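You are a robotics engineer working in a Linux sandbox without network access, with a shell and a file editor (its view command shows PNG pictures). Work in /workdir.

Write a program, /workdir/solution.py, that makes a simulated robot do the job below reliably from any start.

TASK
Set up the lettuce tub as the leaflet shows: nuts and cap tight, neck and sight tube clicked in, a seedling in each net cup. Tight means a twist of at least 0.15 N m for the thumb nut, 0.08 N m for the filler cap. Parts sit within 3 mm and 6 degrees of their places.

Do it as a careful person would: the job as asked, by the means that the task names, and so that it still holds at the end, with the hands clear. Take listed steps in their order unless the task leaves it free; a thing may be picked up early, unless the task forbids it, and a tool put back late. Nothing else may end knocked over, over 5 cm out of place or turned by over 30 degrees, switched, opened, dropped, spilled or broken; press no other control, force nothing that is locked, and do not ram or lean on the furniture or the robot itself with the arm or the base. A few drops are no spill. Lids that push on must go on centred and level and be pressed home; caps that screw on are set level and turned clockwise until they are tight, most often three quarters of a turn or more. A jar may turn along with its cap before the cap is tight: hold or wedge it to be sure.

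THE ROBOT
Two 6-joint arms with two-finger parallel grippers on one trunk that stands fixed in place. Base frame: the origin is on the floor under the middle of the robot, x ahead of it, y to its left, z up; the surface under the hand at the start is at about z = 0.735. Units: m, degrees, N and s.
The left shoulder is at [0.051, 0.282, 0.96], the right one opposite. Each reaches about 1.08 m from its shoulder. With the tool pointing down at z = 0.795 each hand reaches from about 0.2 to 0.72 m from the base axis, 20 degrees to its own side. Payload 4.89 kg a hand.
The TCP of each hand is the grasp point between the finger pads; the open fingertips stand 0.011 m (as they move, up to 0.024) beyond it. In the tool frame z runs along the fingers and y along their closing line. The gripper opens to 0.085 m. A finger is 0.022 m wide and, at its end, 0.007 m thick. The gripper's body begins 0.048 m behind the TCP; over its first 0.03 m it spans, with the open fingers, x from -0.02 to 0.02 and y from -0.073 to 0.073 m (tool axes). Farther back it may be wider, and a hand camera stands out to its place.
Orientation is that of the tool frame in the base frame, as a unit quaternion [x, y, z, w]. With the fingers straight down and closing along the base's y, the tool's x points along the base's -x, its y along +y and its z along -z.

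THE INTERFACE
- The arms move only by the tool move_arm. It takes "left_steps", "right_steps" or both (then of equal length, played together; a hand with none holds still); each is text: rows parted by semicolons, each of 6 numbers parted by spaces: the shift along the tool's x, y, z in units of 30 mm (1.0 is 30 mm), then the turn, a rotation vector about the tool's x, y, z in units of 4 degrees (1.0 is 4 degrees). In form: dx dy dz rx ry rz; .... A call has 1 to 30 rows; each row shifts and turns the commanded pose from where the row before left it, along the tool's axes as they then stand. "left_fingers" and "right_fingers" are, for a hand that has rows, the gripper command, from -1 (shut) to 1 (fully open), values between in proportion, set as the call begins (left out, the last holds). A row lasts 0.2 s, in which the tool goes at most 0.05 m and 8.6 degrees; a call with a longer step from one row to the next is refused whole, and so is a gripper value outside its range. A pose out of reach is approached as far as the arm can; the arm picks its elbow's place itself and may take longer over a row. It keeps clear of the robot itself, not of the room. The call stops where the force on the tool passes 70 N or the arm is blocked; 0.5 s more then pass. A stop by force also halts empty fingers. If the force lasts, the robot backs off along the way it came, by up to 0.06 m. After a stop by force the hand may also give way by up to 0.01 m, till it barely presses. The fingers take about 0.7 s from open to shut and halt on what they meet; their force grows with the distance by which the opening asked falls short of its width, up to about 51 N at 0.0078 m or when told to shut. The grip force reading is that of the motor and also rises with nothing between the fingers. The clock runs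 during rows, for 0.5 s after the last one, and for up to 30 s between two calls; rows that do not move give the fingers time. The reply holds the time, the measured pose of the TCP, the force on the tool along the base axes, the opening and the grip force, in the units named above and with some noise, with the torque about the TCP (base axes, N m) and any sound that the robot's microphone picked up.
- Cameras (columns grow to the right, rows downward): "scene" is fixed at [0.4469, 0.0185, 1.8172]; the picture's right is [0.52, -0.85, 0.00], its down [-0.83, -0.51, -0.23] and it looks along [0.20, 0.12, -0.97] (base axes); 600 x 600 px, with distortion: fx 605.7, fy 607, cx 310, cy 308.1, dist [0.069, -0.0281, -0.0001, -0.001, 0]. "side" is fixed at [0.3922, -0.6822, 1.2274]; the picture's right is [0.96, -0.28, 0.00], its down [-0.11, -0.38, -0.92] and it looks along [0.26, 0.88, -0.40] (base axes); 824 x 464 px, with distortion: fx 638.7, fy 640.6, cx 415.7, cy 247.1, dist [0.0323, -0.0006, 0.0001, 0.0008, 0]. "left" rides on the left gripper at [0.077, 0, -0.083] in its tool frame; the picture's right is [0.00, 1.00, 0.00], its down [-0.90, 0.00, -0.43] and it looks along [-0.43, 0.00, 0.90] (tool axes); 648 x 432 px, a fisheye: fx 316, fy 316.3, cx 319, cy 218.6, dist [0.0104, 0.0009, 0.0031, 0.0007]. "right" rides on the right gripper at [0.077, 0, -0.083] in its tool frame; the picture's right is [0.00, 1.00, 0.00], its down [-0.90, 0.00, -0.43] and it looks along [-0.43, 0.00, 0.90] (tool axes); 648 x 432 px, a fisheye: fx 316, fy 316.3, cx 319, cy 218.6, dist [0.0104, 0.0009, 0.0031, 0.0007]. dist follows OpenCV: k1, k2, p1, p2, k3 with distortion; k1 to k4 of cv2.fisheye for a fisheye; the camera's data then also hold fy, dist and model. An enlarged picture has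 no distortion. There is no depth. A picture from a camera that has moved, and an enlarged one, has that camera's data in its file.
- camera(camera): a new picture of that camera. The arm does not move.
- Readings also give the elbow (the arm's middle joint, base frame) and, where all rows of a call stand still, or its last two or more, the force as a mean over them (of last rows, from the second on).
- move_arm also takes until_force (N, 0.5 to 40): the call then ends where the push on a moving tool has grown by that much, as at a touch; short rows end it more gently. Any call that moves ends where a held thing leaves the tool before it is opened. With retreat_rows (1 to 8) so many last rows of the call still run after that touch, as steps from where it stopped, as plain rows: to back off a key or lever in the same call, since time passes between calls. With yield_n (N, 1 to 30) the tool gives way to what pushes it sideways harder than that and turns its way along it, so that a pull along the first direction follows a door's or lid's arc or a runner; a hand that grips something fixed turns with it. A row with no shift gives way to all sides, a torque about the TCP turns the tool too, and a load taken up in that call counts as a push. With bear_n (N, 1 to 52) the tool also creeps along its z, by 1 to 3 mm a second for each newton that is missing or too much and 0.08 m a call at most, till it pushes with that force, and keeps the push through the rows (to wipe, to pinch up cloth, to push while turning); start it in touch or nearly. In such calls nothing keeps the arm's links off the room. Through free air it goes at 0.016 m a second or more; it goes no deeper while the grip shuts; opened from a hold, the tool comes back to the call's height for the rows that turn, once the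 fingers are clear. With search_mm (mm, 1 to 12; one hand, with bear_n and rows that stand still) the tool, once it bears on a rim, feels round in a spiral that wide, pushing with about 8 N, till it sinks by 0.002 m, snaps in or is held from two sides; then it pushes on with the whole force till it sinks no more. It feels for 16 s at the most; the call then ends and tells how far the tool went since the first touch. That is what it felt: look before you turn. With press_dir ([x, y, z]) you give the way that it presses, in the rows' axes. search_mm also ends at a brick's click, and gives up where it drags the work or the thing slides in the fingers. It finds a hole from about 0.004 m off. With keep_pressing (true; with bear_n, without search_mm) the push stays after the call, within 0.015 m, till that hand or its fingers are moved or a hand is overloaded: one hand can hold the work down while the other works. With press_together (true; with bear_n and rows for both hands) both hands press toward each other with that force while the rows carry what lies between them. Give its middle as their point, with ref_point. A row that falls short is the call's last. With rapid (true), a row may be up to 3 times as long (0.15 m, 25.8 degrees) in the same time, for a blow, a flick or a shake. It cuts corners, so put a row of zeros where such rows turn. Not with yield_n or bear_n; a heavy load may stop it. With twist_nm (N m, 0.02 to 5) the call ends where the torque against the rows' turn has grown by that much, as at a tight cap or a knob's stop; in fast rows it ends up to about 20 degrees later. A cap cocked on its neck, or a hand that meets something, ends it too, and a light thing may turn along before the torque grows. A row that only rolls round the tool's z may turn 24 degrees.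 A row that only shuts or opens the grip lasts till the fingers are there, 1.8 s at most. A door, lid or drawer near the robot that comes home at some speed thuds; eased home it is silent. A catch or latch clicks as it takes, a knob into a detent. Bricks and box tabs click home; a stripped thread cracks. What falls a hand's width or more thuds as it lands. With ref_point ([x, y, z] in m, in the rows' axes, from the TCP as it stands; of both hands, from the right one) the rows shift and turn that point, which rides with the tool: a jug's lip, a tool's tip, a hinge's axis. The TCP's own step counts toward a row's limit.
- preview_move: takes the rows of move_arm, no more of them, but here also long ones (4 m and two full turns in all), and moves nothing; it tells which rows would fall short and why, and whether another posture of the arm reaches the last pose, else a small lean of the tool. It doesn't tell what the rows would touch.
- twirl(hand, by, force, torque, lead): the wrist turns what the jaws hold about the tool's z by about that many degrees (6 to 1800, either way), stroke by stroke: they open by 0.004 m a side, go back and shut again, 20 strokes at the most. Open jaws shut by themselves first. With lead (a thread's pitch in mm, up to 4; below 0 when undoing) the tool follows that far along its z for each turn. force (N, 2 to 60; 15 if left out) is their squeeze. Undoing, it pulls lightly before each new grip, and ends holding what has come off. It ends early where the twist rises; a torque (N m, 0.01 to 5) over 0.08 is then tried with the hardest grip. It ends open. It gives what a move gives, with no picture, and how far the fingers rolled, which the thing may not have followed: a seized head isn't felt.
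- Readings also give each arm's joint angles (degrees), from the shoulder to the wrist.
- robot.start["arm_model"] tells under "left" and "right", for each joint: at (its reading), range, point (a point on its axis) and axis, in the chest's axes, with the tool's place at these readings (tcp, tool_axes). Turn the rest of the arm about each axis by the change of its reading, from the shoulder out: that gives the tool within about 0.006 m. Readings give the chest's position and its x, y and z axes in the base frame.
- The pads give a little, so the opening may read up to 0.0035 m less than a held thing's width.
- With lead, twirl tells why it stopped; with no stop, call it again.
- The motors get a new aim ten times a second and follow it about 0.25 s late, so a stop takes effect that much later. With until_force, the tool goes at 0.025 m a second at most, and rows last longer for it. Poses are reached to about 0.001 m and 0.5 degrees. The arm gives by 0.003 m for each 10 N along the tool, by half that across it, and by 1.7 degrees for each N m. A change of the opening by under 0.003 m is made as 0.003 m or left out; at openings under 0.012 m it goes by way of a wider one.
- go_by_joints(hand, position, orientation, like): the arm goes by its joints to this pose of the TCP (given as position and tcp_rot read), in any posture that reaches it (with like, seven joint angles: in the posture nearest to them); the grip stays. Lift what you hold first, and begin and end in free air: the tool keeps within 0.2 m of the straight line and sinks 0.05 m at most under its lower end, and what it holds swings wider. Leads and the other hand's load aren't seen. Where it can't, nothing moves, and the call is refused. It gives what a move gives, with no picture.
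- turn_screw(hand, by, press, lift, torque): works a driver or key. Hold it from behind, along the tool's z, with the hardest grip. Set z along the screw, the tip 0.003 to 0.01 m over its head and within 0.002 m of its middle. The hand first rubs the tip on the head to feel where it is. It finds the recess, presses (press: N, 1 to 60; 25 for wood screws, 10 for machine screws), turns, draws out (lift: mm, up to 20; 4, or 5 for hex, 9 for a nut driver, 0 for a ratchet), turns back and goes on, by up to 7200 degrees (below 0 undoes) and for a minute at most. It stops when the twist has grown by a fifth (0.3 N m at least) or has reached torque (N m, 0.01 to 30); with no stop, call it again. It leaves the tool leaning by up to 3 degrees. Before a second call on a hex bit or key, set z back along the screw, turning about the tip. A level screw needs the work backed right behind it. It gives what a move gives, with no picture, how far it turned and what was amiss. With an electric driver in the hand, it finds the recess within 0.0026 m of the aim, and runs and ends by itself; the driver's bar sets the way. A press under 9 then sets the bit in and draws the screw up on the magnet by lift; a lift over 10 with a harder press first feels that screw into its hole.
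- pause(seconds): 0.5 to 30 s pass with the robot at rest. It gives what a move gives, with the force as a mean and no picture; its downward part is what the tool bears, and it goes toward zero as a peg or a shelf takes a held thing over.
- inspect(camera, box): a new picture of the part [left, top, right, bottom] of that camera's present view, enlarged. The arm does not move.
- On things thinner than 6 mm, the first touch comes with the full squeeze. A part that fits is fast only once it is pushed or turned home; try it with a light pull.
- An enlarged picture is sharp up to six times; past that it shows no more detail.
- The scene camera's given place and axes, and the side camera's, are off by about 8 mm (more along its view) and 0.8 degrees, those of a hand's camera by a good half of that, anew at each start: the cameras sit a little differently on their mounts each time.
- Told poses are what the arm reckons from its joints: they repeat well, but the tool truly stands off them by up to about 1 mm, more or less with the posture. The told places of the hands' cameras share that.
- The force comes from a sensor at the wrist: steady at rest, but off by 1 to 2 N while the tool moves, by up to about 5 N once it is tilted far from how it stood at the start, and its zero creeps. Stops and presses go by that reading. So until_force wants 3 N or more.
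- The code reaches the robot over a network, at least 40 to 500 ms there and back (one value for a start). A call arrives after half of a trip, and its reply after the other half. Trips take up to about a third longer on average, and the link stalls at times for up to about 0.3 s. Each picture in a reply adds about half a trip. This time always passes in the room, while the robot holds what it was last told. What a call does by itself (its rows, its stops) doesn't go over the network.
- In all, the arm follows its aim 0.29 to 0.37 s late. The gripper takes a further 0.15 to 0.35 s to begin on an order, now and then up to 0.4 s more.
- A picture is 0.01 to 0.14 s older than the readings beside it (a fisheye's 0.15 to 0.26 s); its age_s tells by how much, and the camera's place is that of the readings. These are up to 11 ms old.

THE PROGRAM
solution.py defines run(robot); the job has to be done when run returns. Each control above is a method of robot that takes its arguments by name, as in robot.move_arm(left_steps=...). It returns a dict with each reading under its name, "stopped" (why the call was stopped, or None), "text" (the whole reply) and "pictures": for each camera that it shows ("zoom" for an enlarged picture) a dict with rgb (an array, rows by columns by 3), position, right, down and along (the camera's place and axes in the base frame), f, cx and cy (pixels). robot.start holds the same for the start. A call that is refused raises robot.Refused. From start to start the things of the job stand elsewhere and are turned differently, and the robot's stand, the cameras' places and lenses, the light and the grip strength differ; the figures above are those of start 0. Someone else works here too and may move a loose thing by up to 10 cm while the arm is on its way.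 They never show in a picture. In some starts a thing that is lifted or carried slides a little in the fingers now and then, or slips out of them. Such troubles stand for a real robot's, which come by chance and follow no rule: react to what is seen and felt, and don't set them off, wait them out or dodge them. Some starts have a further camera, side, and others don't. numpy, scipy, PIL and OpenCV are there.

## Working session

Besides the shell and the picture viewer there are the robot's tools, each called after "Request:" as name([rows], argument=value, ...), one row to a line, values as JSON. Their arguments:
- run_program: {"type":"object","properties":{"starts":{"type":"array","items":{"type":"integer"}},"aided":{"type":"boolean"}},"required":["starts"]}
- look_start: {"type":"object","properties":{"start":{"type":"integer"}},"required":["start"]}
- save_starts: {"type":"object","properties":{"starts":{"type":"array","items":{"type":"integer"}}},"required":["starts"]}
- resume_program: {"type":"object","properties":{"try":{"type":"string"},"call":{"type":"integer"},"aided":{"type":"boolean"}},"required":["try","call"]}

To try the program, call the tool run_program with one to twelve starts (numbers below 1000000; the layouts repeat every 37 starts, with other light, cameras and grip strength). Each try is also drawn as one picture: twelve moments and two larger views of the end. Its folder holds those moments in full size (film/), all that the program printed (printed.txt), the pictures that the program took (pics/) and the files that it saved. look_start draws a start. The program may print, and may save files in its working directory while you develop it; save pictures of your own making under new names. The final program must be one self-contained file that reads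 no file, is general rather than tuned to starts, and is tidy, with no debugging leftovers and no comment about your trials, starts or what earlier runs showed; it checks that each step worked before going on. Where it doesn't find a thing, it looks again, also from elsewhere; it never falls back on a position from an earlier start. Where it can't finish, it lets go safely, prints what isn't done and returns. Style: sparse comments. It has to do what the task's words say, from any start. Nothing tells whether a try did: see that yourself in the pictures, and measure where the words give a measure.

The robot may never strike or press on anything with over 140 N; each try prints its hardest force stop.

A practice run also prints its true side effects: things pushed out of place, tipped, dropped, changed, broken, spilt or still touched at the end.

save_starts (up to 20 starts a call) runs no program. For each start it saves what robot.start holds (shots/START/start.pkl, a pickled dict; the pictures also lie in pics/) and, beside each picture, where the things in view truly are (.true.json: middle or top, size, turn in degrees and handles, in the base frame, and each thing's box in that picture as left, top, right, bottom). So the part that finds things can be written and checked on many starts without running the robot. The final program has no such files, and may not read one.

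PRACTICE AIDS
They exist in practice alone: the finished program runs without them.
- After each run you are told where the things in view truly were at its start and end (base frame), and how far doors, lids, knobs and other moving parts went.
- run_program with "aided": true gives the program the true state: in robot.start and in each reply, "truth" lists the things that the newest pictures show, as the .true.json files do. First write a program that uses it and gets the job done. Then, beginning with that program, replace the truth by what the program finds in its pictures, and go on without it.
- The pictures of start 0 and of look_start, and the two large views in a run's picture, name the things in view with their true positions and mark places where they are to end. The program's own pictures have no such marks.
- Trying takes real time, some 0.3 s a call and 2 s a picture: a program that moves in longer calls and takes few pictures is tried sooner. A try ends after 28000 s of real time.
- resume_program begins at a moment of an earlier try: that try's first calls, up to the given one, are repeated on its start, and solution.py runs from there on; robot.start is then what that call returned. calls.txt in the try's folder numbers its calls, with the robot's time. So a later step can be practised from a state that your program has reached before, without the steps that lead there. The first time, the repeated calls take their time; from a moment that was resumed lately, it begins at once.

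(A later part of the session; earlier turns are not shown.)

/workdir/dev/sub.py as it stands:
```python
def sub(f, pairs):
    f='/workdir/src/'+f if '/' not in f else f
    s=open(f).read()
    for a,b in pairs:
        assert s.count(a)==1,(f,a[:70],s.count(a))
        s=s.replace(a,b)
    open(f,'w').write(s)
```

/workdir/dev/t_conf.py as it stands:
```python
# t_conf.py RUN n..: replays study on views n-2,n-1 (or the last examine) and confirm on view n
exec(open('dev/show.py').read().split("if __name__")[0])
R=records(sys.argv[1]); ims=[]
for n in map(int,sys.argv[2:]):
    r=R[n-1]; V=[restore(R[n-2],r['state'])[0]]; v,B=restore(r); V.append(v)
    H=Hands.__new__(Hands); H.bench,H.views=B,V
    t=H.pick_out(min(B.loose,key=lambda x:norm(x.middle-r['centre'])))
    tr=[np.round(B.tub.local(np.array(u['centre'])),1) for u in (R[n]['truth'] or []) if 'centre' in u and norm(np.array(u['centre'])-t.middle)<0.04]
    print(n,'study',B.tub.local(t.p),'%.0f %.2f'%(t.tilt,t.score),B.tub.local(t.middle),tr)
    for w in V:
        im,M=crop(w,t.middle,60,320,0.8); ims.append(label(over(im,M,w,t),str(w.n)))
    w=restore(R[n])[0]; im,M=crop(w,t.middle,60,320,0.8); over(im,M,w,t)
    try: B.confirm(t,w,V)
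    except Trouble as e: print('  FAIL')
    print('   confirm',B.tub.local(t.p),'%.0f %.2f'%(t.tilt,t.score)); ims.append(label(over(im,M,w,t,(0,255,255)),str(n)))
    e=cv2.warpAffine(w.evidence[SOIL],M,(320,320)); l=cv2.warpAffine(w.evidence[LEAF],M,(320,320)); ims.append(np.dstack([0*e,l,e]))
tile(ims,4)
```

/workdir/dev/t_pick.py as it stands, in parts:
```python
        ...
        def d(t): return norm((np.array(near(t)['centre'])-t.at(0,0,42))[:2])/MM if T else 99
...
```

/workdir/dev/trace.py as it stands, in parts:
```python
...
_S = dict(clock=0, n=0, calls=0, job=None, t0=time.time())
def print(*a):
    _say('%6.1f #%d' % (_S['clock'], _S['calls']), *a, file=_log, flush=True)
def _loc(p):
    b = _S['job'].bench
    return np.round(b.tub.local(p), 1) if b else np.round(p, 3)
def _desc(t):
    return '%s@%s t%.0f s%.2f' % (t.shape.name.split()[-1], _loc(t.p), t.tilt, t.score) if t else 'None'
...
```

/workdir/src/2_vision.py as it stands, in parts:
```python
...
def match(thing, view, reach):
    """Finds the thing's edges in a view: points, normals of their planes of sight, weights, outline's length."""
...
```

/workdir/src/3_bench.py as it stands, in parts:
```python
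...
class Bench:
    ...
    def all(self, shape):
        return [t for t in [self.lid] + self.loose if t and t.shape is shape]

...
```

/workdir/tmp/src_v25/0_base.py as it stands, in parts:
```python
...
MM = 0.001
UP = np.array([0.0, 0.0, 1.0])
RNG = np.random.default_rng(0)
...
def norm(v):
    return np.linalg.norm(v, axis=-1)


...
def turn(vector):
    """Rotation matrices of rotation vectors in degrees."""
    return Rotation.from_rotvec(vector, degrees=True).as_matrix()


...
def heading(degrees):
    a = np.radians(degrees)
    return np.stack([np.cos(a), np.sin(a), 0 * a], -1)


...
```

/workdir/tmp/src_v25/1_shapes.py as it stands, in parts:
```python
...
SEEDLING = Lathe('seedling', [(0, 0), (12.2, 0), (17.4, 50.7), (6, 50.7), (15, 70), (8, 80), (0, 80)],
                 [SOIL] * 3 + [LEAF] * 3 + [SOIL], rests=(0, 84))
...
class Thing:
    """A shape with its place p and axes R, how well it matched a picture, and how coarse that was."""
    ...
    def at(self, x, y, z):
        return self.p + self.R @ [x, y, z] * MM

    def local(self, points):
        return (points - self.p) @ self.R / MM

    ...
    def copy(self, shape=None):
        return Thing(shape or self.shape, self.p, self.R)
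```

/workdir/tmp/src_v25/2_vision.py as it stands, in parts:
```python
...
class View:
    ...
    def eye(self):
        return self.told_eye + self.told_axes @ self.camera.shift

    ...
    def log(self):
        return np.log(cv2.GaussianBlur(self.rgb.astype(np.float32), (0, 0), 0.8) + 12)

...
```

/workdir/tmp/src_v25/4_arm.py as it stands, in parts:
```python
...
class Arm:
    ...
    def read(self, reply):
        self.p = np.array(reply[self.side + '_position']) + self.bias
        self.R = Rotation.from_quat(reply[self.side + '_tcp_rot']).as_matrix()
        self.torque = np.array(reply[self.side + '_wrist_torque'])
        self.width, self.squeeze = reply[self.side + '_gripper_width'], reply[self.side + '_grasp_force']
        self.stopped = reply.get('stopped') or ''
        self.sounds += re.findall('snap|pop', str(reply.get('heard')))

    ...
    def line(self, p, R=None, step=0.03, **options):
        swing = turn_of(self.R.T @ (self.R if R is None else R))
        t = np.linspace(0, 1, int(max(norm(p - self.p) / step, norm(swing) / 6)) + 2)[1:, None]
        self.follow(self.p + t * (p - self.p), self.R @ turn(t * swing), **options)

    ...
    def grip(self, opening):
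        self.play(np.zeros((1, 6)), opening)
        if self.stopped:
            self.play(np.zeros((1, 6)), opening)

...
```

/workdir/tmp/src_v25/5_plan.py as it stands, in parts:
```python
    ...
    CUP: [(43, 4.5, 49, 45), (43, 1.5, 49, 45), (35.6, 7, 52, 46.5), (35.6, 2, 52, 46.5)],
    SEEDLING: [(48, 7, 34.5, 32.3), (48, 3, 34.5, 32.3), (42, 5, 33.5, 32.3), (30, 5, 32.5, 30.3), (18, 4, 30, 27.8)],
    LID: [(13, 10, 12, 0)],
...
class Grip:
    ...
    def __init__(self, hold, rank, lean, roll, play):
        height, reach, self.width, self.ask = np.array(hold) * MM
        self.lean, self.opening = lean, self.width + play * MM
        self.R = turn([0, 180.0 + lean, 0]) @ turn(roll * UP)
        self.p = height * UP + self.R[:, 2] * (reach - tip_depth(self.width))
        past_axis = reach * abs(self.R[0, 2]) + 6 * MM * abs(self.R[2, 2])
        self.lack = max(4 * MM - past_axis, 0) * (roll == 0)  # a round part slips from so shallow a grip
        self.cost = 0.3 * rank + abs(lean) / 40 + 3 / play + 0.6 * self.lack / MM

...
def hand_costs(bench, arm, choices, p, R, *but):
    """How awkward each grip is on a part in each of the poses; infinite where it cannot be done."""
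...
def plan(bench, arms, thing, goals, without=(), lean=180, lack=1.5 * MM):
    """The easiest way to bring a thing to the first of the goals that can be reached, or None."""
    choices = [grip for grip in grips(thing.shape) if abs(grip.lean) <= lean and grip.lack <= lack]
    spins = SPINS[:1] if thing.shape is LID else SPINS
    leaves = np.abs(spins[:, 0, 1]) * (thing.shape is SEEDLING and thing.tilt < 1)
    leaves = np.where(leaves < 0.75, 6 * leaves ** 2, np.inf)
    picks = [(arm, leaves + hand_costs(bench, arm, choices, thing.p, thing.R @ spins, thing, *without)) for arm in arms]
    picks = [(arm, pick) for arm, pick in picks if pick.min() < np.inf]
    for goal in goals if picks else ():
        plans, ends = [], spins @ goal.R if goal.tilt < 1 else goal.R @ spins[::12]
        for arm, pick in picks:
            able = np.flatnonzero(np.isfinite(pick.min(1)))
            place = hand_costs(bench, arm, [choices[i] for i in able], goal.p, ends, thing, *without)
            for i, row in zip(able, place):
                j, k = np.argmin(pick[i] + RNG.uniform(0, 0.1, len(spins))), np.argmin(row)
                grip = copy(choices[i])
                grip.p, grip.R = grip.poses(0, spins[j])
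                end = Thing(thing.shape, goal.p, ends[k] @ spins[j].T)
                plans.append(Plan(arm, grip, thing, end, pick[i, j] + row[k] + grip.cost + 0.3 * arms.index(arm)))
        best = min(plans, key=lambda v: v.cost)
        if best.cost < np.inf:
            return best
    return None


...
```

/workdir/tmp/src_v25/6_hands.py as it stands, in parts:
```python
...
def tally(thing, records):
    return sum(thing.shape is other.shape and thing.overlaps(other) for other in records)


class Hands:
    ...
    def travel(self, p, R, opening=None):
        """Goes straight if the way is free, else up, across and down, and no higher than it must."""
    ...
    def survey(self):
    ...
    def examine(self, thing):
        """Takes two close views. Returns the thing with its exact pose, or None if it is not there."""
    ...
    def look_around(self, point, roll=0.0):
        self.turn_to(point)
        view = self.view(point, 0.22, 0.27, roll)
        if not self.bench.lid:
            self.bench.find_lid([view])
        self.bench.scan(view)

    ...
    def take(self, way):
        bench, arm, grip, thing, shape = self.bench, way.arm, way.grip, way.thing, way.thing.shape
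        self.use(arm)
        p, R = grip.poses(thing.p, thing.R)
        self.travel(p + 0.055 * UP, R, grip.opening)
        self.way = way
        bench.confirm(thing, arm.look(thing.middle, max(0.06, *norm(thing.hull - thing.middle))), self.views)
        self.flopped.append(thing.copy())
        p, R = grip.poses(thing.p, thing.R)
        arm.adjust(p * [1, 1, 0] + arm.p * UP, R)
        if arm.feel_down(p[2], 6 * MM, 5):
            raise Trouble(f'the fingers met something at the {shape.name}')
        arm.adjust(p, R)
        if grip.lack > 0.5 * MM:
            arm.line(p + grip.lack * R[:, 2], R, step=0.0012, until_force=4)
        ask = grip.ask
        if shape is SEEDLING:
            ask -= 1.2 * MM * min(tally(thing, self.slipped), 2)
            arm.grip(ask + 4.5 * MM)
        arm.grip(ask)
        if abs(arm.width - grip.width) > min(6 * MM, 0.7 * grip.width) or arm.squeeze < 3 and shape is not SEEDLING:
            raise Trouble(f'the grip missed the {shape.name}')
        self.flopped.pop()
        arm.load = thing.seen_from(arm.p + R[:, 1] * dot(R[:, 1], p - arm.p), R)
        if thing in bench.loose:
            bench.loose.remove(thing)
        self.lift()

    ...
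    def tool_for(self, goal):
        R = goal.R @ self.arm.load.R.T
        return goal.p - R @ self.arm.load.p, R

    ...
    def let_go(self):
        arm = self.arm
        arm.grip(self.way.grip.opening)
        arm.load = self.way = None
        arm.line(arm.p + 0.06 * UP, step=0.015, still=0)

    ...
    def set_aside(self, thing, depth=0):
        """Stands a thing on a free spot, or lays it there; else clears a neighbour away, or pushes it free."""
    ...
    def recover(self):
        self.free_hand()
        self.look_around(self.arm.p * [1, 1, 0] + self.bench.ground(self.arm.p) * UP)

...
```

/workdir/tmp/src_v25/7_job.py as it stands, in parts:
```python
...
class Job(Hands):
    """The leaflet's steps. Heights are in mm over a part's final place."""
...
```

```bash
cd /workdir && cat > dev/f.sh <<'E'
#!/bin/bash
awk -v a="$2" -v b="$3" '{ if (match($0,/#[0-9]+/)) n=substr($0,RSTART+1,RLENGTH-1)+0; if (n>=a && n<=b) print }' runs/$1/log.txt | grep -v -e adjusted -e '#[0-9]* view ' -e inplace -e '> None' | sed -e 's/^ *//' -e "s/'//g" -e 's/ F \[[^]]*\]//' | cut -c1-${4:-140}
E
chmod +x dev/f.sh; dev/f.sh 024_start47 880 906; echo; dev/f.sh 024_start45 2027 2064 | grep -v -e 'move . [34]  ' -e '{fingers: 1.0}'; python3 dev/t_conf.py 024_start47 229 236 | cut -c1-120
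```

```text
#880 move r 1 {fingers: -0.24} [-145.1  -76.4  -44.9] w33.3 g1.1 
#881 move r 4  [-145.1  -76.5  -19.1] w32.8 g0.2 
#882 move r 23  [-190.4 -248.7    8.3] w32.8 g0.1 
1974.6 #883 load seedling@[-206.  -239.7  -49.3] t2 s-0.02 [-0.21  0.11 -0.92] [-0.01  2.38 -0.11] shows 0.90 view 230
#884 move r 14 {until_force: 3} [-190.7 -248.2  -22.4] w32.8 g0.1 
#885 move r 1 {fingers: -0.05} [-190.7 -248.2  -22.4] w40.8 g0.0 
#886 move r 5  [-190.9 -248.1   37.7] w40.8 g0.1 
#887 move r 10 {fingers: 1.0} [-203.8 -239.4  110.9] w85.3 g0.0 
#889 move r 9 {fingers: 1.0} [-205.4 -240.1  111. ] w85.3 g0.1 
#891 move r 6 {fingers: 1.0} [-205.4 -240.1  230.8] w85.3 g0.0 
#893 move r 6 {fingers: 1.0} [-153.1  -56.9   87.4] w85.3 g0.1 
#895 move r 9 {fingers: 1.0} [-152.1  -57.8   87.9] w85.3 g0.0 
1995.5 #896 examine seedling@[-169.6  -21.9  -66.2] t85 s0.81 -> seedling@[-168.6  -23.   -61.4] t91 s0.76 [234, 235]
1995.5 #896 plan seedling@[-168.6  -23.   -61.4] t91 s0.76 0 -> right lean 63 width 34 open 48 lack 0.0 cost 6.5 seedling@[-205. -240.  -79.
#897 move r 8 {fingers: 0.12} [-146.3  -77.1   10.2] w47.3 g0.1 
1999.2 #898 confirm seedling@[-167.3  -21.8  -66.8] t84 s0.53 [-0.1   0.77 -0.9 ] shows 1.00
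#899 move r 5  [-152.1  -75.5   10.9] w47.3 g0.1 
#900 move r 17 {until_force: 5} [-152.3  -75.   -45.5] w47.3 g0.1 
#901 move r 3  [-152.1  -76.   -45.6] w47.3 g0.1 
#902 move r 1 {fingers: -0.16} [-152.1  -76.   -45.6] w35.1 g0.0 
#903 move r 1 {fingers: -0.27} [-152.1  -76.   -45.5] w29.9 g2.6 
#904 move r 4  [-152.   -76.1  -19.9] w29.1 g0.1 stopped in row 4 (right hand): the held thing left the tool; the commanded 
2011.3 #904 Trying again: the seedling did not come up (stopped in row 4 (right hand): the held thing left the tool; the commanded pose is n
#905 move r 9  [-152.1  -76.1   29.9] w32.5 g0.1 
2013.9 #906 load seedling@[-168.7  -22.9   10.2] t85 s-0.02 [-0.28  0.13 -1.4 ] [-0.05 -1.46 -0.07] shows 0.94 view 237

#2027 move l 6 {fingers: 0.12} [-235.4  -64.5    5.7] w48.0 g0.0 
4726.1 #2028 confirm seedling@[-177.6  -67.8  -62. ] t90 s0.63 [ 0.87  0.07 -0.23] shows 1.00
#2032 move l 16 {until_force: 5} [-234.2  -64.9  -47.7] w48.0 g0.1 
#2036 move l 1 {fingers: -0.13} [-235.1  -64.9  -48.7] w36.9 g0.0 
#2037 move l 1 {fingers: -0.24} [-235.1  -64.9  -48.8] w32.7 g0.1 
#2039 move l 16  [-190.7 -236.4    9.1] w32.7 g0.1 
4748.6 #2040 load seedling@[-212.2 -242.1  -47. ] t13 s0.00 [ 0.87  0.07 -0.09] [ 0.06 12.42 -0.13] shows 0.81 view 470
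#2041 move l 14 {until_force: 3} [-191.  -236.2  -22. ] w32.7 g0.1 
#2042 move l 1 {fingers: 0.12} [-191.  -236.2  -22. ] w48.0 g0.1 
4770.3 #2053 examine seedling@[-179.4  -71.9  -63.9] t88 s0.75 -> seedling@[-181.   -65.6  -60. ] t88 s0.65 [474, 475]
4770.3 #2053 plan seedling@[-181.   -65.6  -60. ] t88 s0.65 0 -> left lean 45 width 34 open 48 lack 0.0 cost 4.5 seedling@[-205. -240.  -79.
#2054 move l 6 {fingers: 0.12} [-239.6  -63.2    9.4] w48.0 g0.0 
4774.1 #2055 confirm seedling@[-179.1  -64.9  -65.9] t85 s0.59 [ 2.04  0.68 -4.43] shows 1.00
#2058 move l 17 {until_force: 5} [-236.3  -62.4  -50. ] w48.0 g0.0 
#2060 move l 1 {fingers: -0.16} [-237.7  -62.5  -49.8] w36.0 g0.1 
#2061 move l 1 {fingers: -0.27} [-237.7  -62.5  -49.8] w30.9 g0.0 
#2063 move l 15  [-193.6 -240.1   10.4] w30.9 g0.0 
4792.5 #2064 load seedling@[-210.5 -240.2  -48.7] t9 s0.03 [-0.49  0.02 -0.71] [0.02 8.75 0.01] shows 0.73 view 477
229 study [-173.46  -27.57  -62.01] 90 0.78 [-149.49  -59.6   -61.98] [array([-150.7,  -62.1,  -65.6])]
   confirm [-172.31  -27.79  -66.89] 84 0.63
236 study [-168.95  -21.41  -60.05] 92 0.83 [-150.77  -57.01  -61.57] [array([-151.7,  -60.1,  -65.6])]
   confirm [-167.32  -21.8   -66.76] 84 0.62
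```

View /workdir/tmp/s.png

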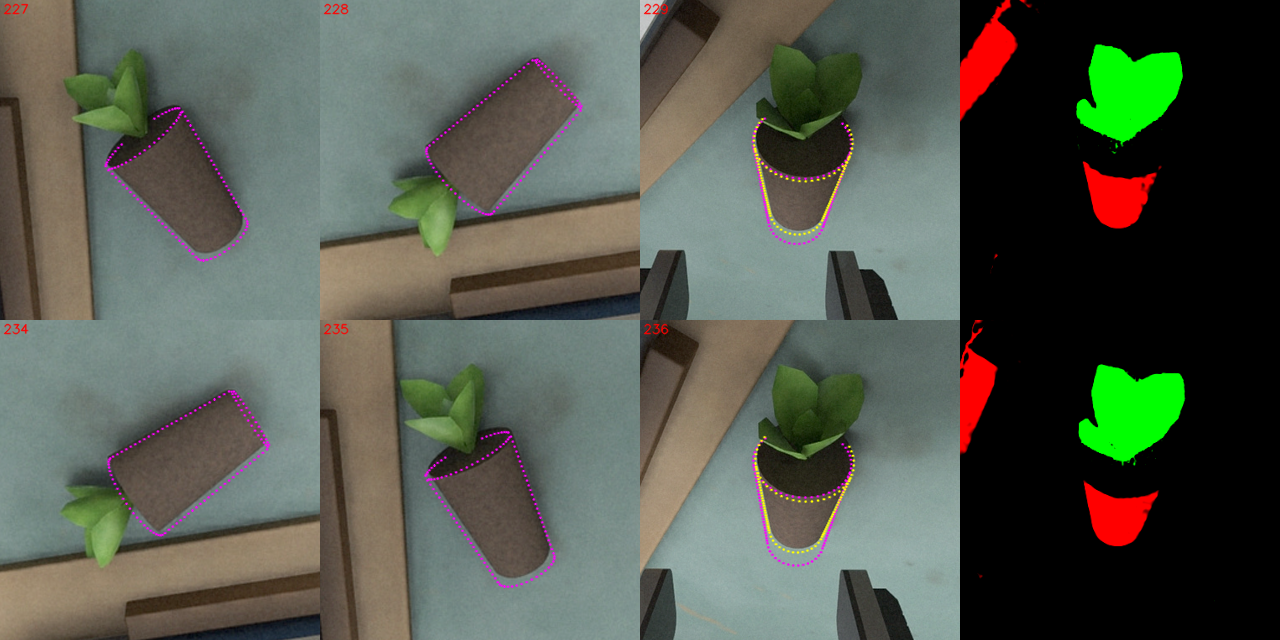

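```bash
cd /workdir && python3 - <<'E'
import re,glob
import numpy as np
S=[];Ly=[]
for f in sorted(glob.glob('runs/02[0-4]_*/log.txt')):
    L=open(f).read().split('\n')
    for i,l in enumerate(L):
        m=re.search(r'confirm seedling@\[[^]]*\] t(\d+)',l)
        if not m: continue
        rest=[]
        for x in L[i+1:i+30]:
            if 'Trying' in x or 'examine' in x: break
            rest.append(x)
            if ' load ' in x: break
        g=[k for k,x in enumerate(rest) if re.search(r"move . 1 \{'fingers': -0",x)]
        if len(g)<2: continue
        wg=[tuple(map(float,re.search(r'w([\d.]+) g([\d.]+)',x).groups())) for x in rest[g[0]:] if ' move ' in x]
        s=re.search(r' s(-?[\d.]+)',rest[-1]) if ' load ' in rest[-1] else None
        p=[x for x in L[max(0,i-6):i] if ' plan ' in x and 'lean' in x]
        (S if int(m[1])<2 else Ly).append((f[7]+f[14:16],wg[:4],s and float(s[1]),p and re.search(r'lean -?\d+ width \d+',p[-1])[0]))
ok=[s for s in S if s[2] and s[2]>0.4 and len(s[1])>3]
for k in range(4): print(k,'w',np.percentile([s[1][k][0] for s in ok],[0,5,50,95,100]),'g',np.percentile([s[1][k][1] for s in ok],[0,5,25,50,75,95,100]))
print(len(ok),len(S))
for s in Ly: print(s[0],s[3],' '.join('%.1f/%.1f'%x for x in s[1][1:]),s[2])
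E
```

```text
0 w [35.2   35.925 37.1   37.3   37.3  ] g [0.  0.  0.  0.1 0.1 0.2 0.2]
1 w [30.4 30.8 32.4 32.9 40.8] g [0.    0.1   0.3   0.6   1.075 1.975 3.   ]
2 w [29.9 30.8 32.4 32.8 33.3] g [0.  0.1 0.4 0.6 1.  1.8 2.4]
3 w [29.9 30.8 32.4 32.8 33.3] g [0.  0.1 0.3 0.5 0.9 1.8 2.3]
146 221
01/ lean -90 width 34 30.4/1.9 30.4/1.4 30.4/1.7 None
01/ lean -32 width 34 30.8/1.7 30.8/1.9 30.8/1.9 None
338 lean 55 width 34 30.4/4.0 30.0/2.8 30.4/2.4 None
340 lean 45 width 34 31.9/1.5 31.9/0.5 31.9/1.1 None
340 lean -90 width 34 31.6/0.9 31.6/0.6 31.3/0.3 None
340 lean -32 width 34 31.9/0.9 31.9/1.3 31.9/0.6 None
340 lean -90 width 34 31.9/1.5 31.9/0.8 31.9/0.9 None
340 lean -55 width 34 31.9/1.3 31.9/1.0 31.9/1.2 None
342 lean -90 width 34 30.8/2.0 30.8/0.8 30.8/1.4 None
342 lean -32 width 34 30.8/2.2 30.8/1.4 30.8/1.8 None
351 lean -110 width 34 31.3/0.1 31.3/0.1 31.3/0.0 None
351 lean -110 width 34 31.3/0.2 31.3/0.0 31.3/0.1 None
351 lean -90 width 34 31.3/0.0 31.3/0.2 31.3/0.1 None
351 lean -110 width 34 31.3/0.0 31.3/0.1 31.3/0.1 None
351 lean -110 width 34 31.3/0.1 31.3/0.0 31.3/0.2 None
351 lean -110 width 34 31.3/0.1 31.3/0.0 31.3/0.0 None
351 lean -110 width 34 31.3/0.0 31.3/0.0 31.3/0.0 None
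351 lean -110 width 34 31.3/0.0 31.3/0.0 31.3/0.0 None
351 lean -110 width 34 31.3/0.0 31.3/0.1 31.3/0.0 None
351 lean -110 width 34 31.3/0.0 31.3/0.1 31.3/0.1 None
351 lean -110 width 34 31.3/0.1 31.3/0.1 31.3/0.0 None
351 lean -110 width 34 31.3/0.1 31.3/0.1 31.3/0.1 None
351 lean -110 width 34 31.6/1.4 31.3/0.0 31.3/0.1 None
351 lean -110 width 34 31.6/0.4 31.3/0.1 31.3/0.0 None
351 lean -110 width 34 31.6/0.2 31.3/0.0 31.3/0.0 None
351 lean -110 width 34 31.3/0.2 31.3/0.6 31.3/0.0 None
351 lean -110 width 34 28.1/25.2 31.3/0.2 None
351 lean -110 width 34 29.9/0.1 29.9/0.0 29.9/0.1 None
351 lean -110 width 34 29.9/0.8 29.9/0.1 29.9/0.2 None
353 lean 45 width 34 30.8/2.2 30.8/1.7 30.8/1.7 None
443 lean -110 width 34 31.9/0.7 31.9/0.0 31.9/0.0 0.03
443 lean -90 width 34 31.2/1.4 31.2/1.7 31.2/1.1 0.8
443 lean -32 width 34 32.3/0.4 32.8/0.9 32.8/1.2 0.47
443 lean 45 width 34 32.3/1.0 32.3/0.6 32.3/0.5 0.59
443 lean -45 width 34 32.3/1.0 32.3/0.7 32.3/0.2 0.56
443 lean 63 width 30 27.9/1.4 27.9/0.7 27.9/0.7 0.71
445 lean -90 width 30 27.9/1.3 27.3/0.1 27.3/0.0 -0.01
445 lean -45 width 34 32.1/0.0 32.1/0.1 32.1/0.0 0.07
445 lean 55 width 34 29.1/0.0 31.2/0.1 None
445 lean -32 width 34 33.3/0.0 30.0/0.1 30.0/0.9 0.63
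445 lean 55 width 34 32.7/0.1 32.7/0.1 32.7/0.1 0.0
445 lean 45 width 34 30.9/0.0 30.9/0.2 30.9/0.0 0.03
447 lean 55 width 34 32.5/0.1 32.5/0.1 32.5/0.0 0.01
447 lean 63 width 34 31.7/0.7 30.7/0.0 31.2/0.0 None
447 lean 63 width 34 29.6/3.0 29.6/2.6 29.6/2.3 0.71
447 lean -32 width 34 32.5/0.5 32.5/0.9 32.5/0.9 0.46
447 lean 55 width 34 32.8/0.3 32.5/1.5 32.5/0.1 0.6
447 lean 63 width 34 33.3/1.1 32.8/0.2 32.8/0.1 -0.02
447 lean 63 width 34 29.9/2.6 29.1/0.1 None
447 lean 63 width 34 30.4/1.6 30.4/2.0 30.4/1.5 0.77
```

```bash
cd /workdir && python3 - <<'E'
exec(open('dev/sub.py').read())
sub('5_plan.py',[('''(42, 5, 33.5, 32.3), (30, 5, 32.5, 30.3), (18, 4, 30, 27.8)],''','''(42, 5, 33.5, 32.3), (30, 5, 32.5, 31), (18, 4, 30, 28.5)],'''),
('''        height, reach, self.width, self.ask = np.array(hold) * MM
''','''        self.height, reach, self.width, self.ask = np.array(hold) * MM
'''),('''        self.p = height * UP + ''','''        self.p = self.height * UP + '''),
('''    leaves = np.abs(spins[:, 0, 1]) * (thing.shape is SEEDLING and thing.tilt < 1)
    leaves = np.where(leaves < 0.75, 6 * leaves ** 2, np.inf)
    picks = [(arm, leaves + hand_costs(bench, arm, choices, thing.p, thing.R @ spins, thing, *without)) for arm in arms]
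''','''    care, across = 0, np.abs(spins[:, 0, 1])
    if thing.shape is SEEDLING and thing.tilt < 1:  # the fingers go beside the leaves
        care = np.where(across < 0.75, 6 * across ** 2, np.inf)
    elif thing.shape is SEEDLING:  # a lying plug swivels out of a grip at its top
        care = np.array([[0.15 * grip.height / MM] for grip in choices])
    picks = [(arm, care + hand_costs(bench, arm, choices, thing.p, thing.R @ spins, thing, *without)) for arm in arms]
''')])
sub('6_hands.py',[('''            ask -= 1.2 * MM * min(tally(thing, self.slipped), 2)
''','''            ask -= 0.6 * MM * min(tally(thing, self.slipped), 3)
''')])
E
cat > dev/x_lie.py <<'E'

# ======== experiment: tips seedlings over on the table and stands them up again ========
def _true(j, p):
    T = [t for t in _S['reply'].get('truth') or [] if 'seedl' in t['name']]
    t = min(T, key=lambda t: norm(np.array(t['centre']) - p), default=None)
    return t and '%s tilt %s' % (_loc(np.array(t['centre'])), t.get('tilt'))
def _assemble(self):
    self.survey(); b = self.bench
    for k in range(4):
        try:
            t = self.examine(max([t for t in b.all(SEEDLING) if t.tilt < 1], key=lambda t: b.tub.local(t.p)[0]))
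            spot = Thing(SEEDLING, b.tub.at(-200, 150, -79), np.eye(3))
            way = plan(b, self.arms, t, [spot]); self.take(way); arm = self.arm
            p, R = self.tool_for(way.goal); self.travel(p + 0.03 * UP, R)
            arm.line(p + 0.004 * UP, turn(28 * heading(RNG.uniform(0, 360))) @ R); self.let_go(); self.look_around(spot.p)
            for _ in range(4):
                t = min(b.all(SEEDLING), key=lambda t: norm(t.middle - spot.p) - (t.tilt > 30)); t = self.examine(t)
                print('STATE', k, _desc(t), _true(self, t.middle if t else spot.p))
                if not t: self.look_around(spot.p); continue
                if t.tilt < 1: break
                try: self.set_aside(t)
                except Trouble as e: print('Trying', e); self.recover()
                spot = b.loose[-1].copy()
        except Trouble as e:
            print('FAILED', e); self.recover()
Job.assemble = _assemble
E
./build.sh dev/trace.py dev/x_lie.py
```

```text
1835 solution.py
```

Request:
run_program(starts=[38,44,45,47], aided=true)

```text
start 38: the program ran to its end; ended at 485 s after 236 calls; force stops 0; side effects: none; picture: runs/033_start38/film.png
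truly, at the start (base frame, m): level float middle [0.545, -0.2, 0.783], turned -170.0 degrees; holed tub lid middle [0.805, 0.41, 0.77], turned 0.0 degrees; net cup middle [0.76, -0.085, 0.767], turned -90.0 degrees; lettuce seedling middle [0.93, 0.304, 0.786], turned -90.0 degrees; net cup middle [0.482, -0.095, 0.758], turned 122.0 degrees; lettuce seedling middle [0.931, 0.234, 0.786], turned -23.0 degrees; net cup middle [0.731, -0.19, 0.767], turned 74.0 degrees; lettuce seedling middle [0.931, 0.166, 0.786], turned 44.0 degrees; net cup middle [0.85, -0.062, 0.767], turned -19.0 degrees; lettuce seedling middle [0.93, 0.096, 0.786], turned 111.0 degrees; net cup middle [0.845, -0.17, 0.767], turned -90.0 degrees; lettuce seedling middle [0.929, 0.025, 0.786], turned 178.0 degrees; net cup middle [0.929, -0.101, 0.767], turned 2.0 degrees; lettuce seedling middle [0.876, 0.095, 0.786], turned 89.0 degrees; thumb nut middle [0.691, -0.281, 0.751], turned -70.0 degrees; thumb nut middle [0.642, -0.27, 0.751], turned -4.0 degrees
truly, at the end (base frame, m): level float middle [0.545, -0.2, 0.783], turned -170.0 degrees; holed tub lid middle [0.805, 0.41, 0.77], turned 0.0 degrees; net cup middle [0.76, -0.085, 0.767], turned -90.0 degrees; lettuce seedling middle [0.489, 0.077, 0.777], turned -81.0 degrees; net cup middle [0.482, -0.095, 0.758], turned 122.0 degrees; lettuce seedling middle [0.624, 0.287, 0.749], turned -25.0 degrees; net cup middle [0.731, -0.19, 0.767], turned 74.0 degrees; lettuce seedling middle [0.564, 0.292, 0.751], turned 41.0 degrees; net cup middle [0.85, -0.062, 0.767], turned -19.0 degrees; lettuce seedling middle [0.93, 0.096, 0.786], turned 111.0 degrees; net cup middle [0.845, -0.17, 0.767], turned -90.0 degrees; lettuce seedling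 middle [0.554, -0.017, 0.777], turned 92.0 degrees; net cup middle [0.929, -0.101, 0.767], turned 2.0 degrees; lettuce seedling middle [0.876, 0.095, 0.786], turned 89.0 degrees; thumb nut middle [0.691, -0.281, 0.751], turned -70.0 degrees; thumb nut middle [0.642, -0.27, 0.751], turned -4.0 degrees

start 44: the program ran to its end; ended at 628 s after 328 calls; force stops 0; side effects: none; picture: runs/033_start44/film.png
truly, at the start (base frame, m): level float middle [0.548, 0.032, 0.783], turned -173.0 degrees; holed tub lid middle [0.755, 0.56, 0.77], turned 0.0 degrees; net cup middle [0.718, 0.05, 0.767], turned 33.0 degrees; lettuce seedling middle [0.88, 0.454, 0.786], turned -90.0 degrees; net cup middle [0.47, -0.012, 0.758], turned 124.0 degrees; lettuce seedling middle [0.881, 0.384, 0.786], turned -23.0 degrees; net cup middle [0.71, -0.105, 0.767], turned -90.0 degrees; lettuce seedling middle [0.881, 0.316, 0.786], turned 44.0 degrees; net cup middle [0.795, 0.065, 0.767], turned -90.0 degrees; lettuce seedling middle [0.88, 0.246, 0.786], turned 111.0 degrees; net cup middle [0.795, -0.02, 0.767], turned -90.0 degrees; lettuce seedling middle [0.879, 0.175, 0.786], turned 178.0 degrees; net cup middle [0.782, -0.117, 0.767], turned 11.0 degrees; lettuce seedling middle [0.88, 0.104, 0.786], turned -115.0 degrees; thumb nut middle [0.457, -0.082, 0.742], turned 24.0 degrees; thumb nut middle [0.705, -0.03, 0.751], turned 158.0 degrees
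truly, at the end (base frame, m): level float middle [0.548, 0.032, 0.783], turned -173.0 degrees; holed tub lid middle [0.755, 0.56, 0.77], turned 0.0 degrees; net cup middle [0.718, 0.05, 0.767], turned 33.0 degrees; lettuce seedling middle [0.552, 0.493, 0.75], turned 55.0 degrees; net cup middle [0.47, -0.012, 0.758], turned 124.0 degrees; lettuce seedling middle [0.52, 0.405, 0.777], turned 0.0 degrees; net cup middle [0.71, -0.105, 0.767], turned -90.0 degrees; lettuce seedling middle [0.539, 0.233, 0.749], turned 143.0 degrees; net cup middle [0.795, 0.065, 0.767], turned -90.0 degrees; lettuce seedling middle [0.436, 0.31, 0.777], turned 56.0 degrees; net cup middle [0.795, -0.02, 0.767], turned -90.0 degrees; lettuce seedling middle [0.879, 0.175, 0.786], turned 178.0 degrees; net cup middle [0.782, -0.117, 0.767], turned 11.0 degrees; lettuce seedling middle [0.88, 0.104, 0.786], turned -115.0 degrees; thumb nut middle [0.457, -0.082, 0.742], turned 24.0 degrees; thumb nut middle [0.705, -0.03, 0.751], turned 158.0 degrees

start 45: the program ran to its end; ended at 437 s after 217 calls; force stops 0; side effects: none; picture: runs/033_start45/film.png
truly, at the start (base frame, m): level float middle [0.492, -0.066, 0.783], turned -13.0 degrees; holed tub lid middle [0.705, 0.46, 0.77], turned 0.0 degrees; net cup middle [0.593, -0.132, 0.767], turned 100.0 degrees; lettuce seedling middle [0.83, 0.354, 0.786], turned -90.0 degrees; net cup middle [0.66, -0.12, 0.767], turned -90.0 degrees; lettuce seedling middle [0.794, 0.281, 0.786], turned -31.0 degrees; net cup middle [0.582, -0.211, 0.767], turned -92.0 degrees; lettuce seedling middle [0.831, 0.216, 0.786], turned 44.0 degrees; net cup middle [0.745, -0.035, 0.767], turned -90.0 degrees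; lettuce seedling middle [0.83, 0.146, 0.786], turned 111.0 degrees; net cup middle [0.745, -0.12, 0.767], turned -90.0 degrees; lettuce seedling middle [0.829, 0.075, 0.786], turned 178.0 degrees; net cup middle [0.745, -0.205, 0.767], turned -90.0 degrees; lettuce seedling middle [0.812, -0.039, 0.786], turned 131.0 degrees; thumb nut middle [0.606, -0.074, 0.751], turned -164.0 degrees; thumb nut middle [0.666, -0.182, 0.751], turned -50.0 degrees
truly, at the end (base frame, m): level float middle [0.492, -0.066, 0.783], turned -13.0 degrees; holed tub lid middle [0.705, 0.46, 0.77], turned 0.0 degrees; net cup middle [0.593, -0.132, 0.767], turned 100.0 degrees; lettuce seedling middle [0.457, 0.122, 0.777], turned 26.0 degrees; net cup middle [0.66, -0.12, 0.767], turned -90.0 degrees; lettuce seedling middle [0.794, 0.281, 0.786], turned -31.0 degrees; net cup middle [0.582, -0.211, 0.767], turned -92.0 degrees; lettuce seedling middle [0.507, 0.415, 0.749], turned 0.0 degrees; net cup middle [0.745, -0.035, 0.767], turned -90.0 degrees; lettuce seedling middle [0.384, 0.028, 0.777], turned -141.0 degrees; net cup middle [0.745, -0.12, 0.767], turned -90.0 degrees; lettuce seedling middle [0.388, 0.209, 0.777], turned -33.0 degrees; net cup middle [0.745, -0.205, 0.767], turned -90.0 degrees; lettuce seedling middle [0.812, -0.039, 0.786], turned 131.0 degrees; thumb nut middle [0.606, -0.074, 0.751], turned -164.0 degrees; thumb nut middle [0.666, -0.182, 0.751], turned -50.0 degrees

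start 47: the program ran to its end; ended at 537 s after 284 calls; force stops 0; side effects: none; picture: runs/033_start47/film.png
truly, at the start (base frame, m): level float middle [0.522, 0.001, 0.783], turned -91.0 degrees; holed tub lid middle [0.755, 0.51, 0.77], turned 0.0 degrees; net cup middle [0.535, -0.143, 0.758], turned -106.0 degrees; lettuce seedling middle [0.88, 0.404, 0.786], turned -90.0 degrees; net cup middle [0.709, -0.018, 0.767], turned -90.0 degrees; lettuce seedling middle [0.881, 0.334, 0.786], turned -23.0 degrees; net cup middle [0.73, -0.146, 0.767], turned 108.0 degrees; lettuce seedling middle [0.834, 0.276, 0.786], turned 2.0 degrees; net cup middle [0.785, 0.029, 0.767], turned -134.0 degrees; lettuce seedling middle [0.88, 0.196, 0.786], turned 111.0 degrees; net cup middle [0.795, -0.07, 0.767], turned -90.0 degrees; lettuce seedling middle [0.879, 0.125, 0.786], turned 178.0 degrees; net cup middle [0.806, -0.167, 0.767], turned -106.0 degrees; lettuce seedling middle [0.88, 0.054, 0.786], turned -115.0 degrees; thumb nut middle [0.578, -0.028, 0.746], turned 153.0 degrees; thumb nut middle [0.65, -0.17, 0.751], turned -125.0 degrees
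truly, at the end (base frame, m): level float middle [0.522, 0.001, 0.783], turned -91.0 degrees; holed tub lid middle [0.755, 0.51, 0.77], turned 0.0 degrees; net cup middle [0.535, -0.143, 0.758], turned -106.0 degrees; lettuce seedling middle [0.565, 0.4, 0.75], turned -5.0 degrees; net cup middle [0.709, -0.018, 0.767], turned -90.0 degrees; lettuce seedling middle [0.501, 0.382, 0.75], turned 49.0 degrees; net cup middle [0.73, -0.146, 0.767], turned 108.0 degrees; lettuce seedling middle [0.834, 0.276, 0.786], turned 2.0 degrees; net cup middle [0.785, 0.029, 0.767], turned -134.0 degrees; lettuce seedling middle [0.454, 0.342, 0.75], turned 86.0 degrees; net cup middle [0.795, -0.07, 0.767], turned -90.0 degrees; lettuce seedling middle [0.879, 0.125, 0.786], turned 178.0 degrees; net cup middle [0.806, -0.167, 0.767], turned -106.0 degrees; lettuce seedling middle [0.431, -0.099, 0.777], turned -162.0 degrees; thumb nut middle [0.578, -0.028, 0.746], turned 153.0 degrees; thumb nut middle [0.65, -0.17, 0.751], turned -125.0 degrees
```

```bash
cd /workdir && for s in 38 44 45 47; do echo == $s; grep -v '^        ' runs/033_start$s/log.txt | grep -e STATE -e 'plan seed.*lean' -e Trying -e FAILED -e ' load ' -e Error | sed -e 's/^ *[0-9.]* //' -e 's/seedling//g' -e 's/ open.*cost/ c/' -e 's/ s0.00.*//' -e 's/ \[[^]]*\] \[[^]]*\] shows.* view/ v/' -e 's/  */ /g' | cut -c1-110; done
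```

```text
== 38
#43 plan @[169. 176.3 -70. ] t0 s0.77 0 -> left lean 0 width 34 c 1.7 @[-200. 150. -79.] t0
#59 STATE 0 @[-218.2 182.5 -65. ] t87 s0.73 [-181.8 165.4 -64.8] tilt 84
#59 plan @[-218.2 182.5 -65. ] t87 s0.73 0 -> left lean -63 width 30 c 10.2 @[-275. -60. -79.] t0
#71 load @[-273.7 -53.5 -50.2] t2 s0.74 v 26
#78 STATE 0 @[116.2 -35.2 -70. ] t0 s0.73 [115.1 -33.2 -29.8] tilt 0
#82 plan @[ 170.5 -103.8 -70. ] t0 s0.79 0 -> left lean -20 width 34 c 4.2 @[-200. 150. -79.] t0
#99 STATE 1 @[-142.9 185.8 -66.9] t85 s0.68 [-166.1 220.5 -65.8] tilt 84
#99 plan @[-142.9 185.8 -66.9] t85 s0.68 0 -> left lean 45 width 30 c 8.5 @[-205. -150. -79.] t0
#111 load @[-206.9 -148.3 -50.3] t2 s0.64 v 36
#118 STATE 1 @[-205.6 -149. -79. ] t0 s0.81 [-206.3 -146.7 -38.7] tilt 0
#122 plan @[169.2 106. -70. ] t0 s0.78 0 -> left lean -10 width 34 c 3.4 @[-200. 150. -79.] t0
#139 STATE 2 @[-194.4 185.8 -66.7] t85 s0.66 [-223.8 157.2 -63.7] tilt 84
#148 STATE 2 @[-156.8 165.1 -66.7] t85 s0.73 [-180.7 132.4 -65.8] tilt 84
#157 STATE 2 @[-133.4 167.2 -66.4] t85 s0.71 [-155.7 133.5 -66.8] tilt 84
#157 plan @[-133.4 167.2 -66.4] t85 s0.71 0 -> left lean 45 width 30 c 9.1 @[-275. 120. -79.] t0
#161 Trying the fingers met something at the 
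#169 STATE 2 @[-138. 169.2 -66.8] t85 s0.69 [-158.7 134.5 -66.8] tilt 84
#169 plan @[-138. 169.2 -66.8] t85 s0.69 0 -> left lean 45 width 30 c 8.7 @[-275. 120. -79.] t0
#173 Trying the fingers met something at the 
#181 plan @[169.4 36.4 -70. ] t0 s0.84 0 -> left lean -10 width 34 c 3.1 @[-200. 150. -79.] t0
#202 STATE 3 @[-233.8 163.5 -67.2] t81 s0.64 [-210.7 131.3 -63.7] tilt 84
#214 STATE 3 @[-144.2 169.3 -67.1] t84 s0.65 [-151.7 130.5 -66.8] tilt 84
#223 STATE 3 None [-200.7 146.3 -64.8] tilt 84
#229 STATE 3 @[-225.3 178.2 -65.8] t86 s0.67 [-200.7 146.3 -64.8] tilt 84
== 44
#44 plan @[171.9 173.4 -70.1] t0 s0.70 0 -> left lean 0 width 34 c 1.6 @[-200. 150. -79.] t0
#63 STATE 0 @[-173.4 162.7 -67.1] t84 s0.72 [-209.8 179.4 -65.3] tilt 84
#63 plan @[-173.4 162.7 -67.1] t84 s0.72 0 -> left lean 45 width 30 c 8.5 @[-205. -60. -79.] t0
#67 Trying the fingers met something at the 
#75 STATE 0 @[-175.3 158.8 -66.5] t85 s0.71 [-211.8 175.4 -65.3] tilt 84
#75 plan @[-175.3 158.8 -66.5] t85 s0.71 0 -> left lean 45 width 30 c 8.6 @[-205. -60. -79.] t0
#79 Trying the fingers met something at the 
#87 STATE 0 @[-178.4 153.5 -66.6] t85 s0.71 [-213.8 171.4 -65.2] tilt 84
#87 plan @[-178.4 153.5 -66.6] t85 s0.71 0 -> left lean 45 width 30 c 8.6 @[-205. -60. -79.] t0
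#91 Trying the fingers met something at the 
#99 STATE 0 @[-182.1 148.2 -67.3] t80 s0.70 [-217.9 166.5 -64.2] tilt 84
#108 plan @[169.8 -36. -70. ] t0 s0.76 0 -> left lean 0 width 34 c 1.8 @[-200. 150. -79.] t0
#127 STATE 1 @[-222.7 145.6 -74.5] t14 s0.70 [-216. 145.5 -38.2] tilt 31
#127 plan @[-222.7 145.6 -74.5] t14 s0.70 0 -> left lean 0 width 32 c 6.9 @[-205. -60. -79.] t0
#136 Trying the hand did not arrive (stopped in row 5 (left hand): the held thing left the tool; the commanded
#138 load @[-220.1 22.7 -2.6] t18 s0.75 v 44
#140 load @[-228.3 135.4 -45.6] t24 s0.78 v 45
#149 STATE 1 @[-174.1 144.8 -66.6] t85 s0.75 [-205.8 168.4 -65.2] tilt 84
#160 STATE 1 @[-237.3 105.7 -66.7] t85 s0.76 [-197.2 108.3 -64.2] tilt 84
#160 plan @[-237.3 105.7 -66.7] t85 s0.76 0 -> left lean -55 width 32 c 13.4 @[-205. -60. -79.] t0
#172 load @[-208.2 -62.3 -51.5] t8 s0.70 v 52
#179 STATE 1 @[-156.3 136.5 -66.5] t85 s0.70 [-181.8 167.2 -65.3] tilt 84
#179 plan @[-156.3 136.5 -66.5] t85 s0.70 0 -> left lean 45 width 30 c 8.5 @[-275. -150. -79.] t0
#184 Trying the fingers met something at the 
#192 plan @[170.3 33.8 -70. ] t0 s0.81 0 -> left lean 0 width 34 c 1.5 @[-200. 150. -79.] t0
#208 STATE 2 @[-148.6 142.9 -66.9] t85 s0.71 [-173.8 173.2 -65.3] tilt 84
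#217 STATE 2 @[-200.3 89.2 -67.1] t84 s0.75 [-164.3 100.1 -63.2] tilt 84
#217 plan @[-200.3 89.2 -67.1] t84 s0.75 0 -> left lean 63 width 32 c 14.0 @[-205. -60. -79.] t0
#230 load @[-206.4 -63.2 -50.7] t2 s0.64 v 66
#237 STATE 2 @[-132.1 162.4 -66.3] t85 s0.69 [-157.7 193.1 -65.3] tilt 84
#237 plan @[-132.1 162.4 -66.3] t85 s0.69 0 -> left lean 45 width 30 c 8.9 @[-275. -150. -79.] t0
#243 Trying the fingers met something at the 
#251 STATE 2 @[-133.2 161.8 -66.2] t85 s0.71 [-158.7 193.1 -65.3] tilt 84
#251 plan @[-133.2 161.8 -66.2] t85 s0.71 0 -> left lean 45 width 30 c 8.8 @[-275. -150. -79.] t0
#255 Trying the fingers met something at the 
#263 plan @[170.7 103.8 -70. ] t0 s0.77 0 -> left lean 0 width 34 c 1.3 @[-200. 150. -79.] t0
#282 STATE 3 @[-132.1 160.7 -60.1] t92 s0.77 [-158.7 193.1 -65.3] tilt 84
#292 STATE 3 @[-209.9 -82.1 -65.1] t86 s0.75 [-198.2 -43.7 -65.2] tilt 84
#301 STATE 3 @[-183.3 -84.8 -65.3] t86 s0.75 [-171.2 -46.8 -66.2] tilt 84
#301 plan @[-183.3 -84.8 -65.3] t86 s0.75 0 -> left lean 45 width 30 c 8.9 @[-275. 30. -79.] t0
#305 Trying the fingers met something at the 
#313 STATE 3 @[-198. -91.4 -67.2] t81 s0.76 [-191.8 -133.7 -66.2] tilt 84
#313 plan @[-198. -91.4 -67.2] t81 s0.76 0 -> left lean -45 width 30 c 9.0 @[-275. 30. -79.] t0
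#324 load @[-275.8 27.3 -48.2] t2 s0.65 v 90
== 45
#43 plan @[170.5 174.5 -70. ] t0 s0.67 0 -> left lean 0 width 34 c 1.6 @[-200. 150. -79.] t0
#59 STATE 0 @[-182.3 127.4 -67.1] t83 s0.68 [-202. 161.1 -63.9] tilt 84
#59 plan @[-182.3 127.4 -67.1] t83 s0.68 0 -> left lean 45 width 30 c 8.6 @[-205. -60. -79.] t0
#68 load @[-204.9 -60.8 -49.3] t3 s0.76 v 26
#75 STATE 0 @[-204. -58.5 -79. ] t0 s0.78 [-203.1 -58.9 -37.9] tilt 0
#79 plan @[170.1 -35.2 -70. ] t0 s0.73 0 -> left lean 0 width 34 c 1.6 @[-200. 150. -79.] t0
#99 STATE 1 @[-217.9 167.8 -65.2] t86 s0.73 [-191. 135. -63.9] tilt 84
#99 plan @[-217.9 167.8 -65.2] t86 s0.73 0 -> left lean -45 width 30 c 8.8 @[-275. -150. -79.] t0
#108 load @[-274.3 -150.6 -48.2] t1 s0.49 v 36
#115 STATE 1 @[-275.1 -151.3 -78.9] t0 s0.83 [-276.2 -152.9 -37.9] tilt 0
#119 plan @[ 170. -105.2 -70. ] t0 s0.76 0 -> left lean 0 width 34 c 1.4 @[-200. 150. -79.] t0
#135 STATE 2 @[-236.6 153.3 -64.6] t87 s0.81 [-205. 126.1 -63.9] tilt 84
#135 plan @[-236.6 153.3 -64.6] t87 s0.81 0 -> left lean -45 width 30 c 8.9 @[-275. 30. -79.] t0
#145 load @[-273.5 29.7 -48.2] t6 s0.70 v 46
#152 STATE 2 @[-273. 30.5 -79. ] t0 s0.82 [-272.1 28.1 -37.9] tilt 0
#156 plan @[170.2 34.8 -70. ] t0 s0.78 0 -> left lean 0 width 34 c 2.1 @[-200. 150. -79.] t0
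#178 STATE 3 @[-185.6 179.5 -66.8] t85 s0.77 [-179. 138. -64.9] tilt 84
#187 STATE 3 @[-151.5 179.6 -66.4] t85 s0.78 [-147. 138. -65.9] tilt 84
#199 STATE 3 @[-163. 210.4 -66.7] t85 s0.77 [-150. 171. -65.9] tilt 84
#208 STATE 3 @[-165.8 241.5 -66.6] t85 s0.76 [-152. 202. -65.9] tilt 84
== 47
#43 plan @[ 171.9 -173.6 -70. ] t0 s0.73 0 -> left lean 0 width 34 c 2.3 @[-200. 150. -79.] t0
#59 STATE 0 @[-213.9 183.1 -65.5] t84 s0.59 [-177.6 159.5 -65.1] tilt 84
#59 plan @[-213.9 183.1 -65.5] t84 s0.59 0 -> left lean -55 width 34 c 12.9 @[-205. 30. -79.] t0
#68 load @[-186.7 39. -44. ] t18 s0.46 v 26
#75 STATE 0 @[-187.7 65.3 -66.4] t85 s0.70 [-227.6 58.1 -65.1] tilt 84
#75 plan @[-187.7 65.3 -66.4] t85 s0.70 0 -> left lean 45 width 30 c 8.9 @[-275. -330. -79.] t0
#84 load @[-275.1 -335.5 -45.6] t5 s0.68 v 30
#91 STATE 0 @[-274.5 -331.6 -78.9] t0 s0.77 [-276. -332.4 -38. ] tilt 0
#95 plan @[170.4 -34. -70. ] t0 s0.75 0 -> left lean 0 width 34 c 1.8 @[-200. 150. -79.] t0
#114 STATE 1 @[-220.3 170.2 -67.3] t79 s0.66 [-181.5 157.5 -63.1] tilt 84
#114 plan @[-220.3 170.2 -67.3] t79 s0.66 0 -> left lean -55 width 34 c 12.4 @[-205. 30. -79.] t0
#118 Trying the fingers met something at the 
#126 STATE 1 @[-220.8 168.2 -67.3] t80 s0.68 [-181.5 157.5 -63.1] tilt 84
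#126 plan @[-220.8 168.2 -67.3] t80 s0.68 0 -> left lean -55 width 34 c 12.6 @[-205. 30. -79.] t0
#131 Trying the fingers met something at the 
#139 STATE 1 @[-221.3 168.1 -63.9] t88 s0.78 [-181.5 157.5 -63.1] tilt 84
#139 plan @[-221.3 168.1 -63.9] t88 s0.78 0 -> left lean -63 width 34 c 15.3 @[-275. 30. -79.] t0
#151 load @[-275.8 29. -48.1] t9 s0.45 v 48
#158 STATE 1 None [-322.8 75.2 -64.1] tilt 84
#164 plan @[169. 176.5 -70. ] t0 s0.65 0 -> left lean 0 width 34 c 1.5 @[-200. 150. -79.] t0
#183 STATE 2 @[-283.4 80.1 -62.3] t86 s0.72 [-322.8 75.2 -64.1] tilt 84
#183 plan @[-283.4 80.1 -62.3] t86 s0.72 0 -> left lean 63 width 34 c 13.8 @[-205. 30. -79.] t0
#194 load @[-206.1 32.6 -48.8] t4 s-0.01 v 59
#201 STATE 2 None [-190.3 126.4 -38.1] tilt 0
#207 STATE 2 @[-281.2 79.9 -65.8] t86 s0.70 [-321.8 76.2 -65.1] tilt 84
#219 STATE 2 @[-247.7 85.7 -67.2] t81 s0.67 [-287.8 77.5 -65.1] tilt 84
#230 plan @[169.3 106.2 -70. ] t0 s0.78 0 -> left lean 0 width 34 c 1.8 @[-200. 150. -79.] t0
#249 STATE 3 @[-185.2 128.3 -63.8] t88 s0.73 [-179.6 167.5 -64.1] tilt 84
#260 STATE 3 @[-238.3 137.9 -66.2] t85 s0.76 [-204.1 114.3 -65.1] tilt 84
#269 STATE 3 @[-217. 85.9 -64.3] t87 s0.75 [-258.8 76.8 -65.1] tilt 84
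#278 STATE 3 @[-218. 150.9 -65.8] t86 s0.79 [-190.2 120.4 -65.1] tilt 84
```

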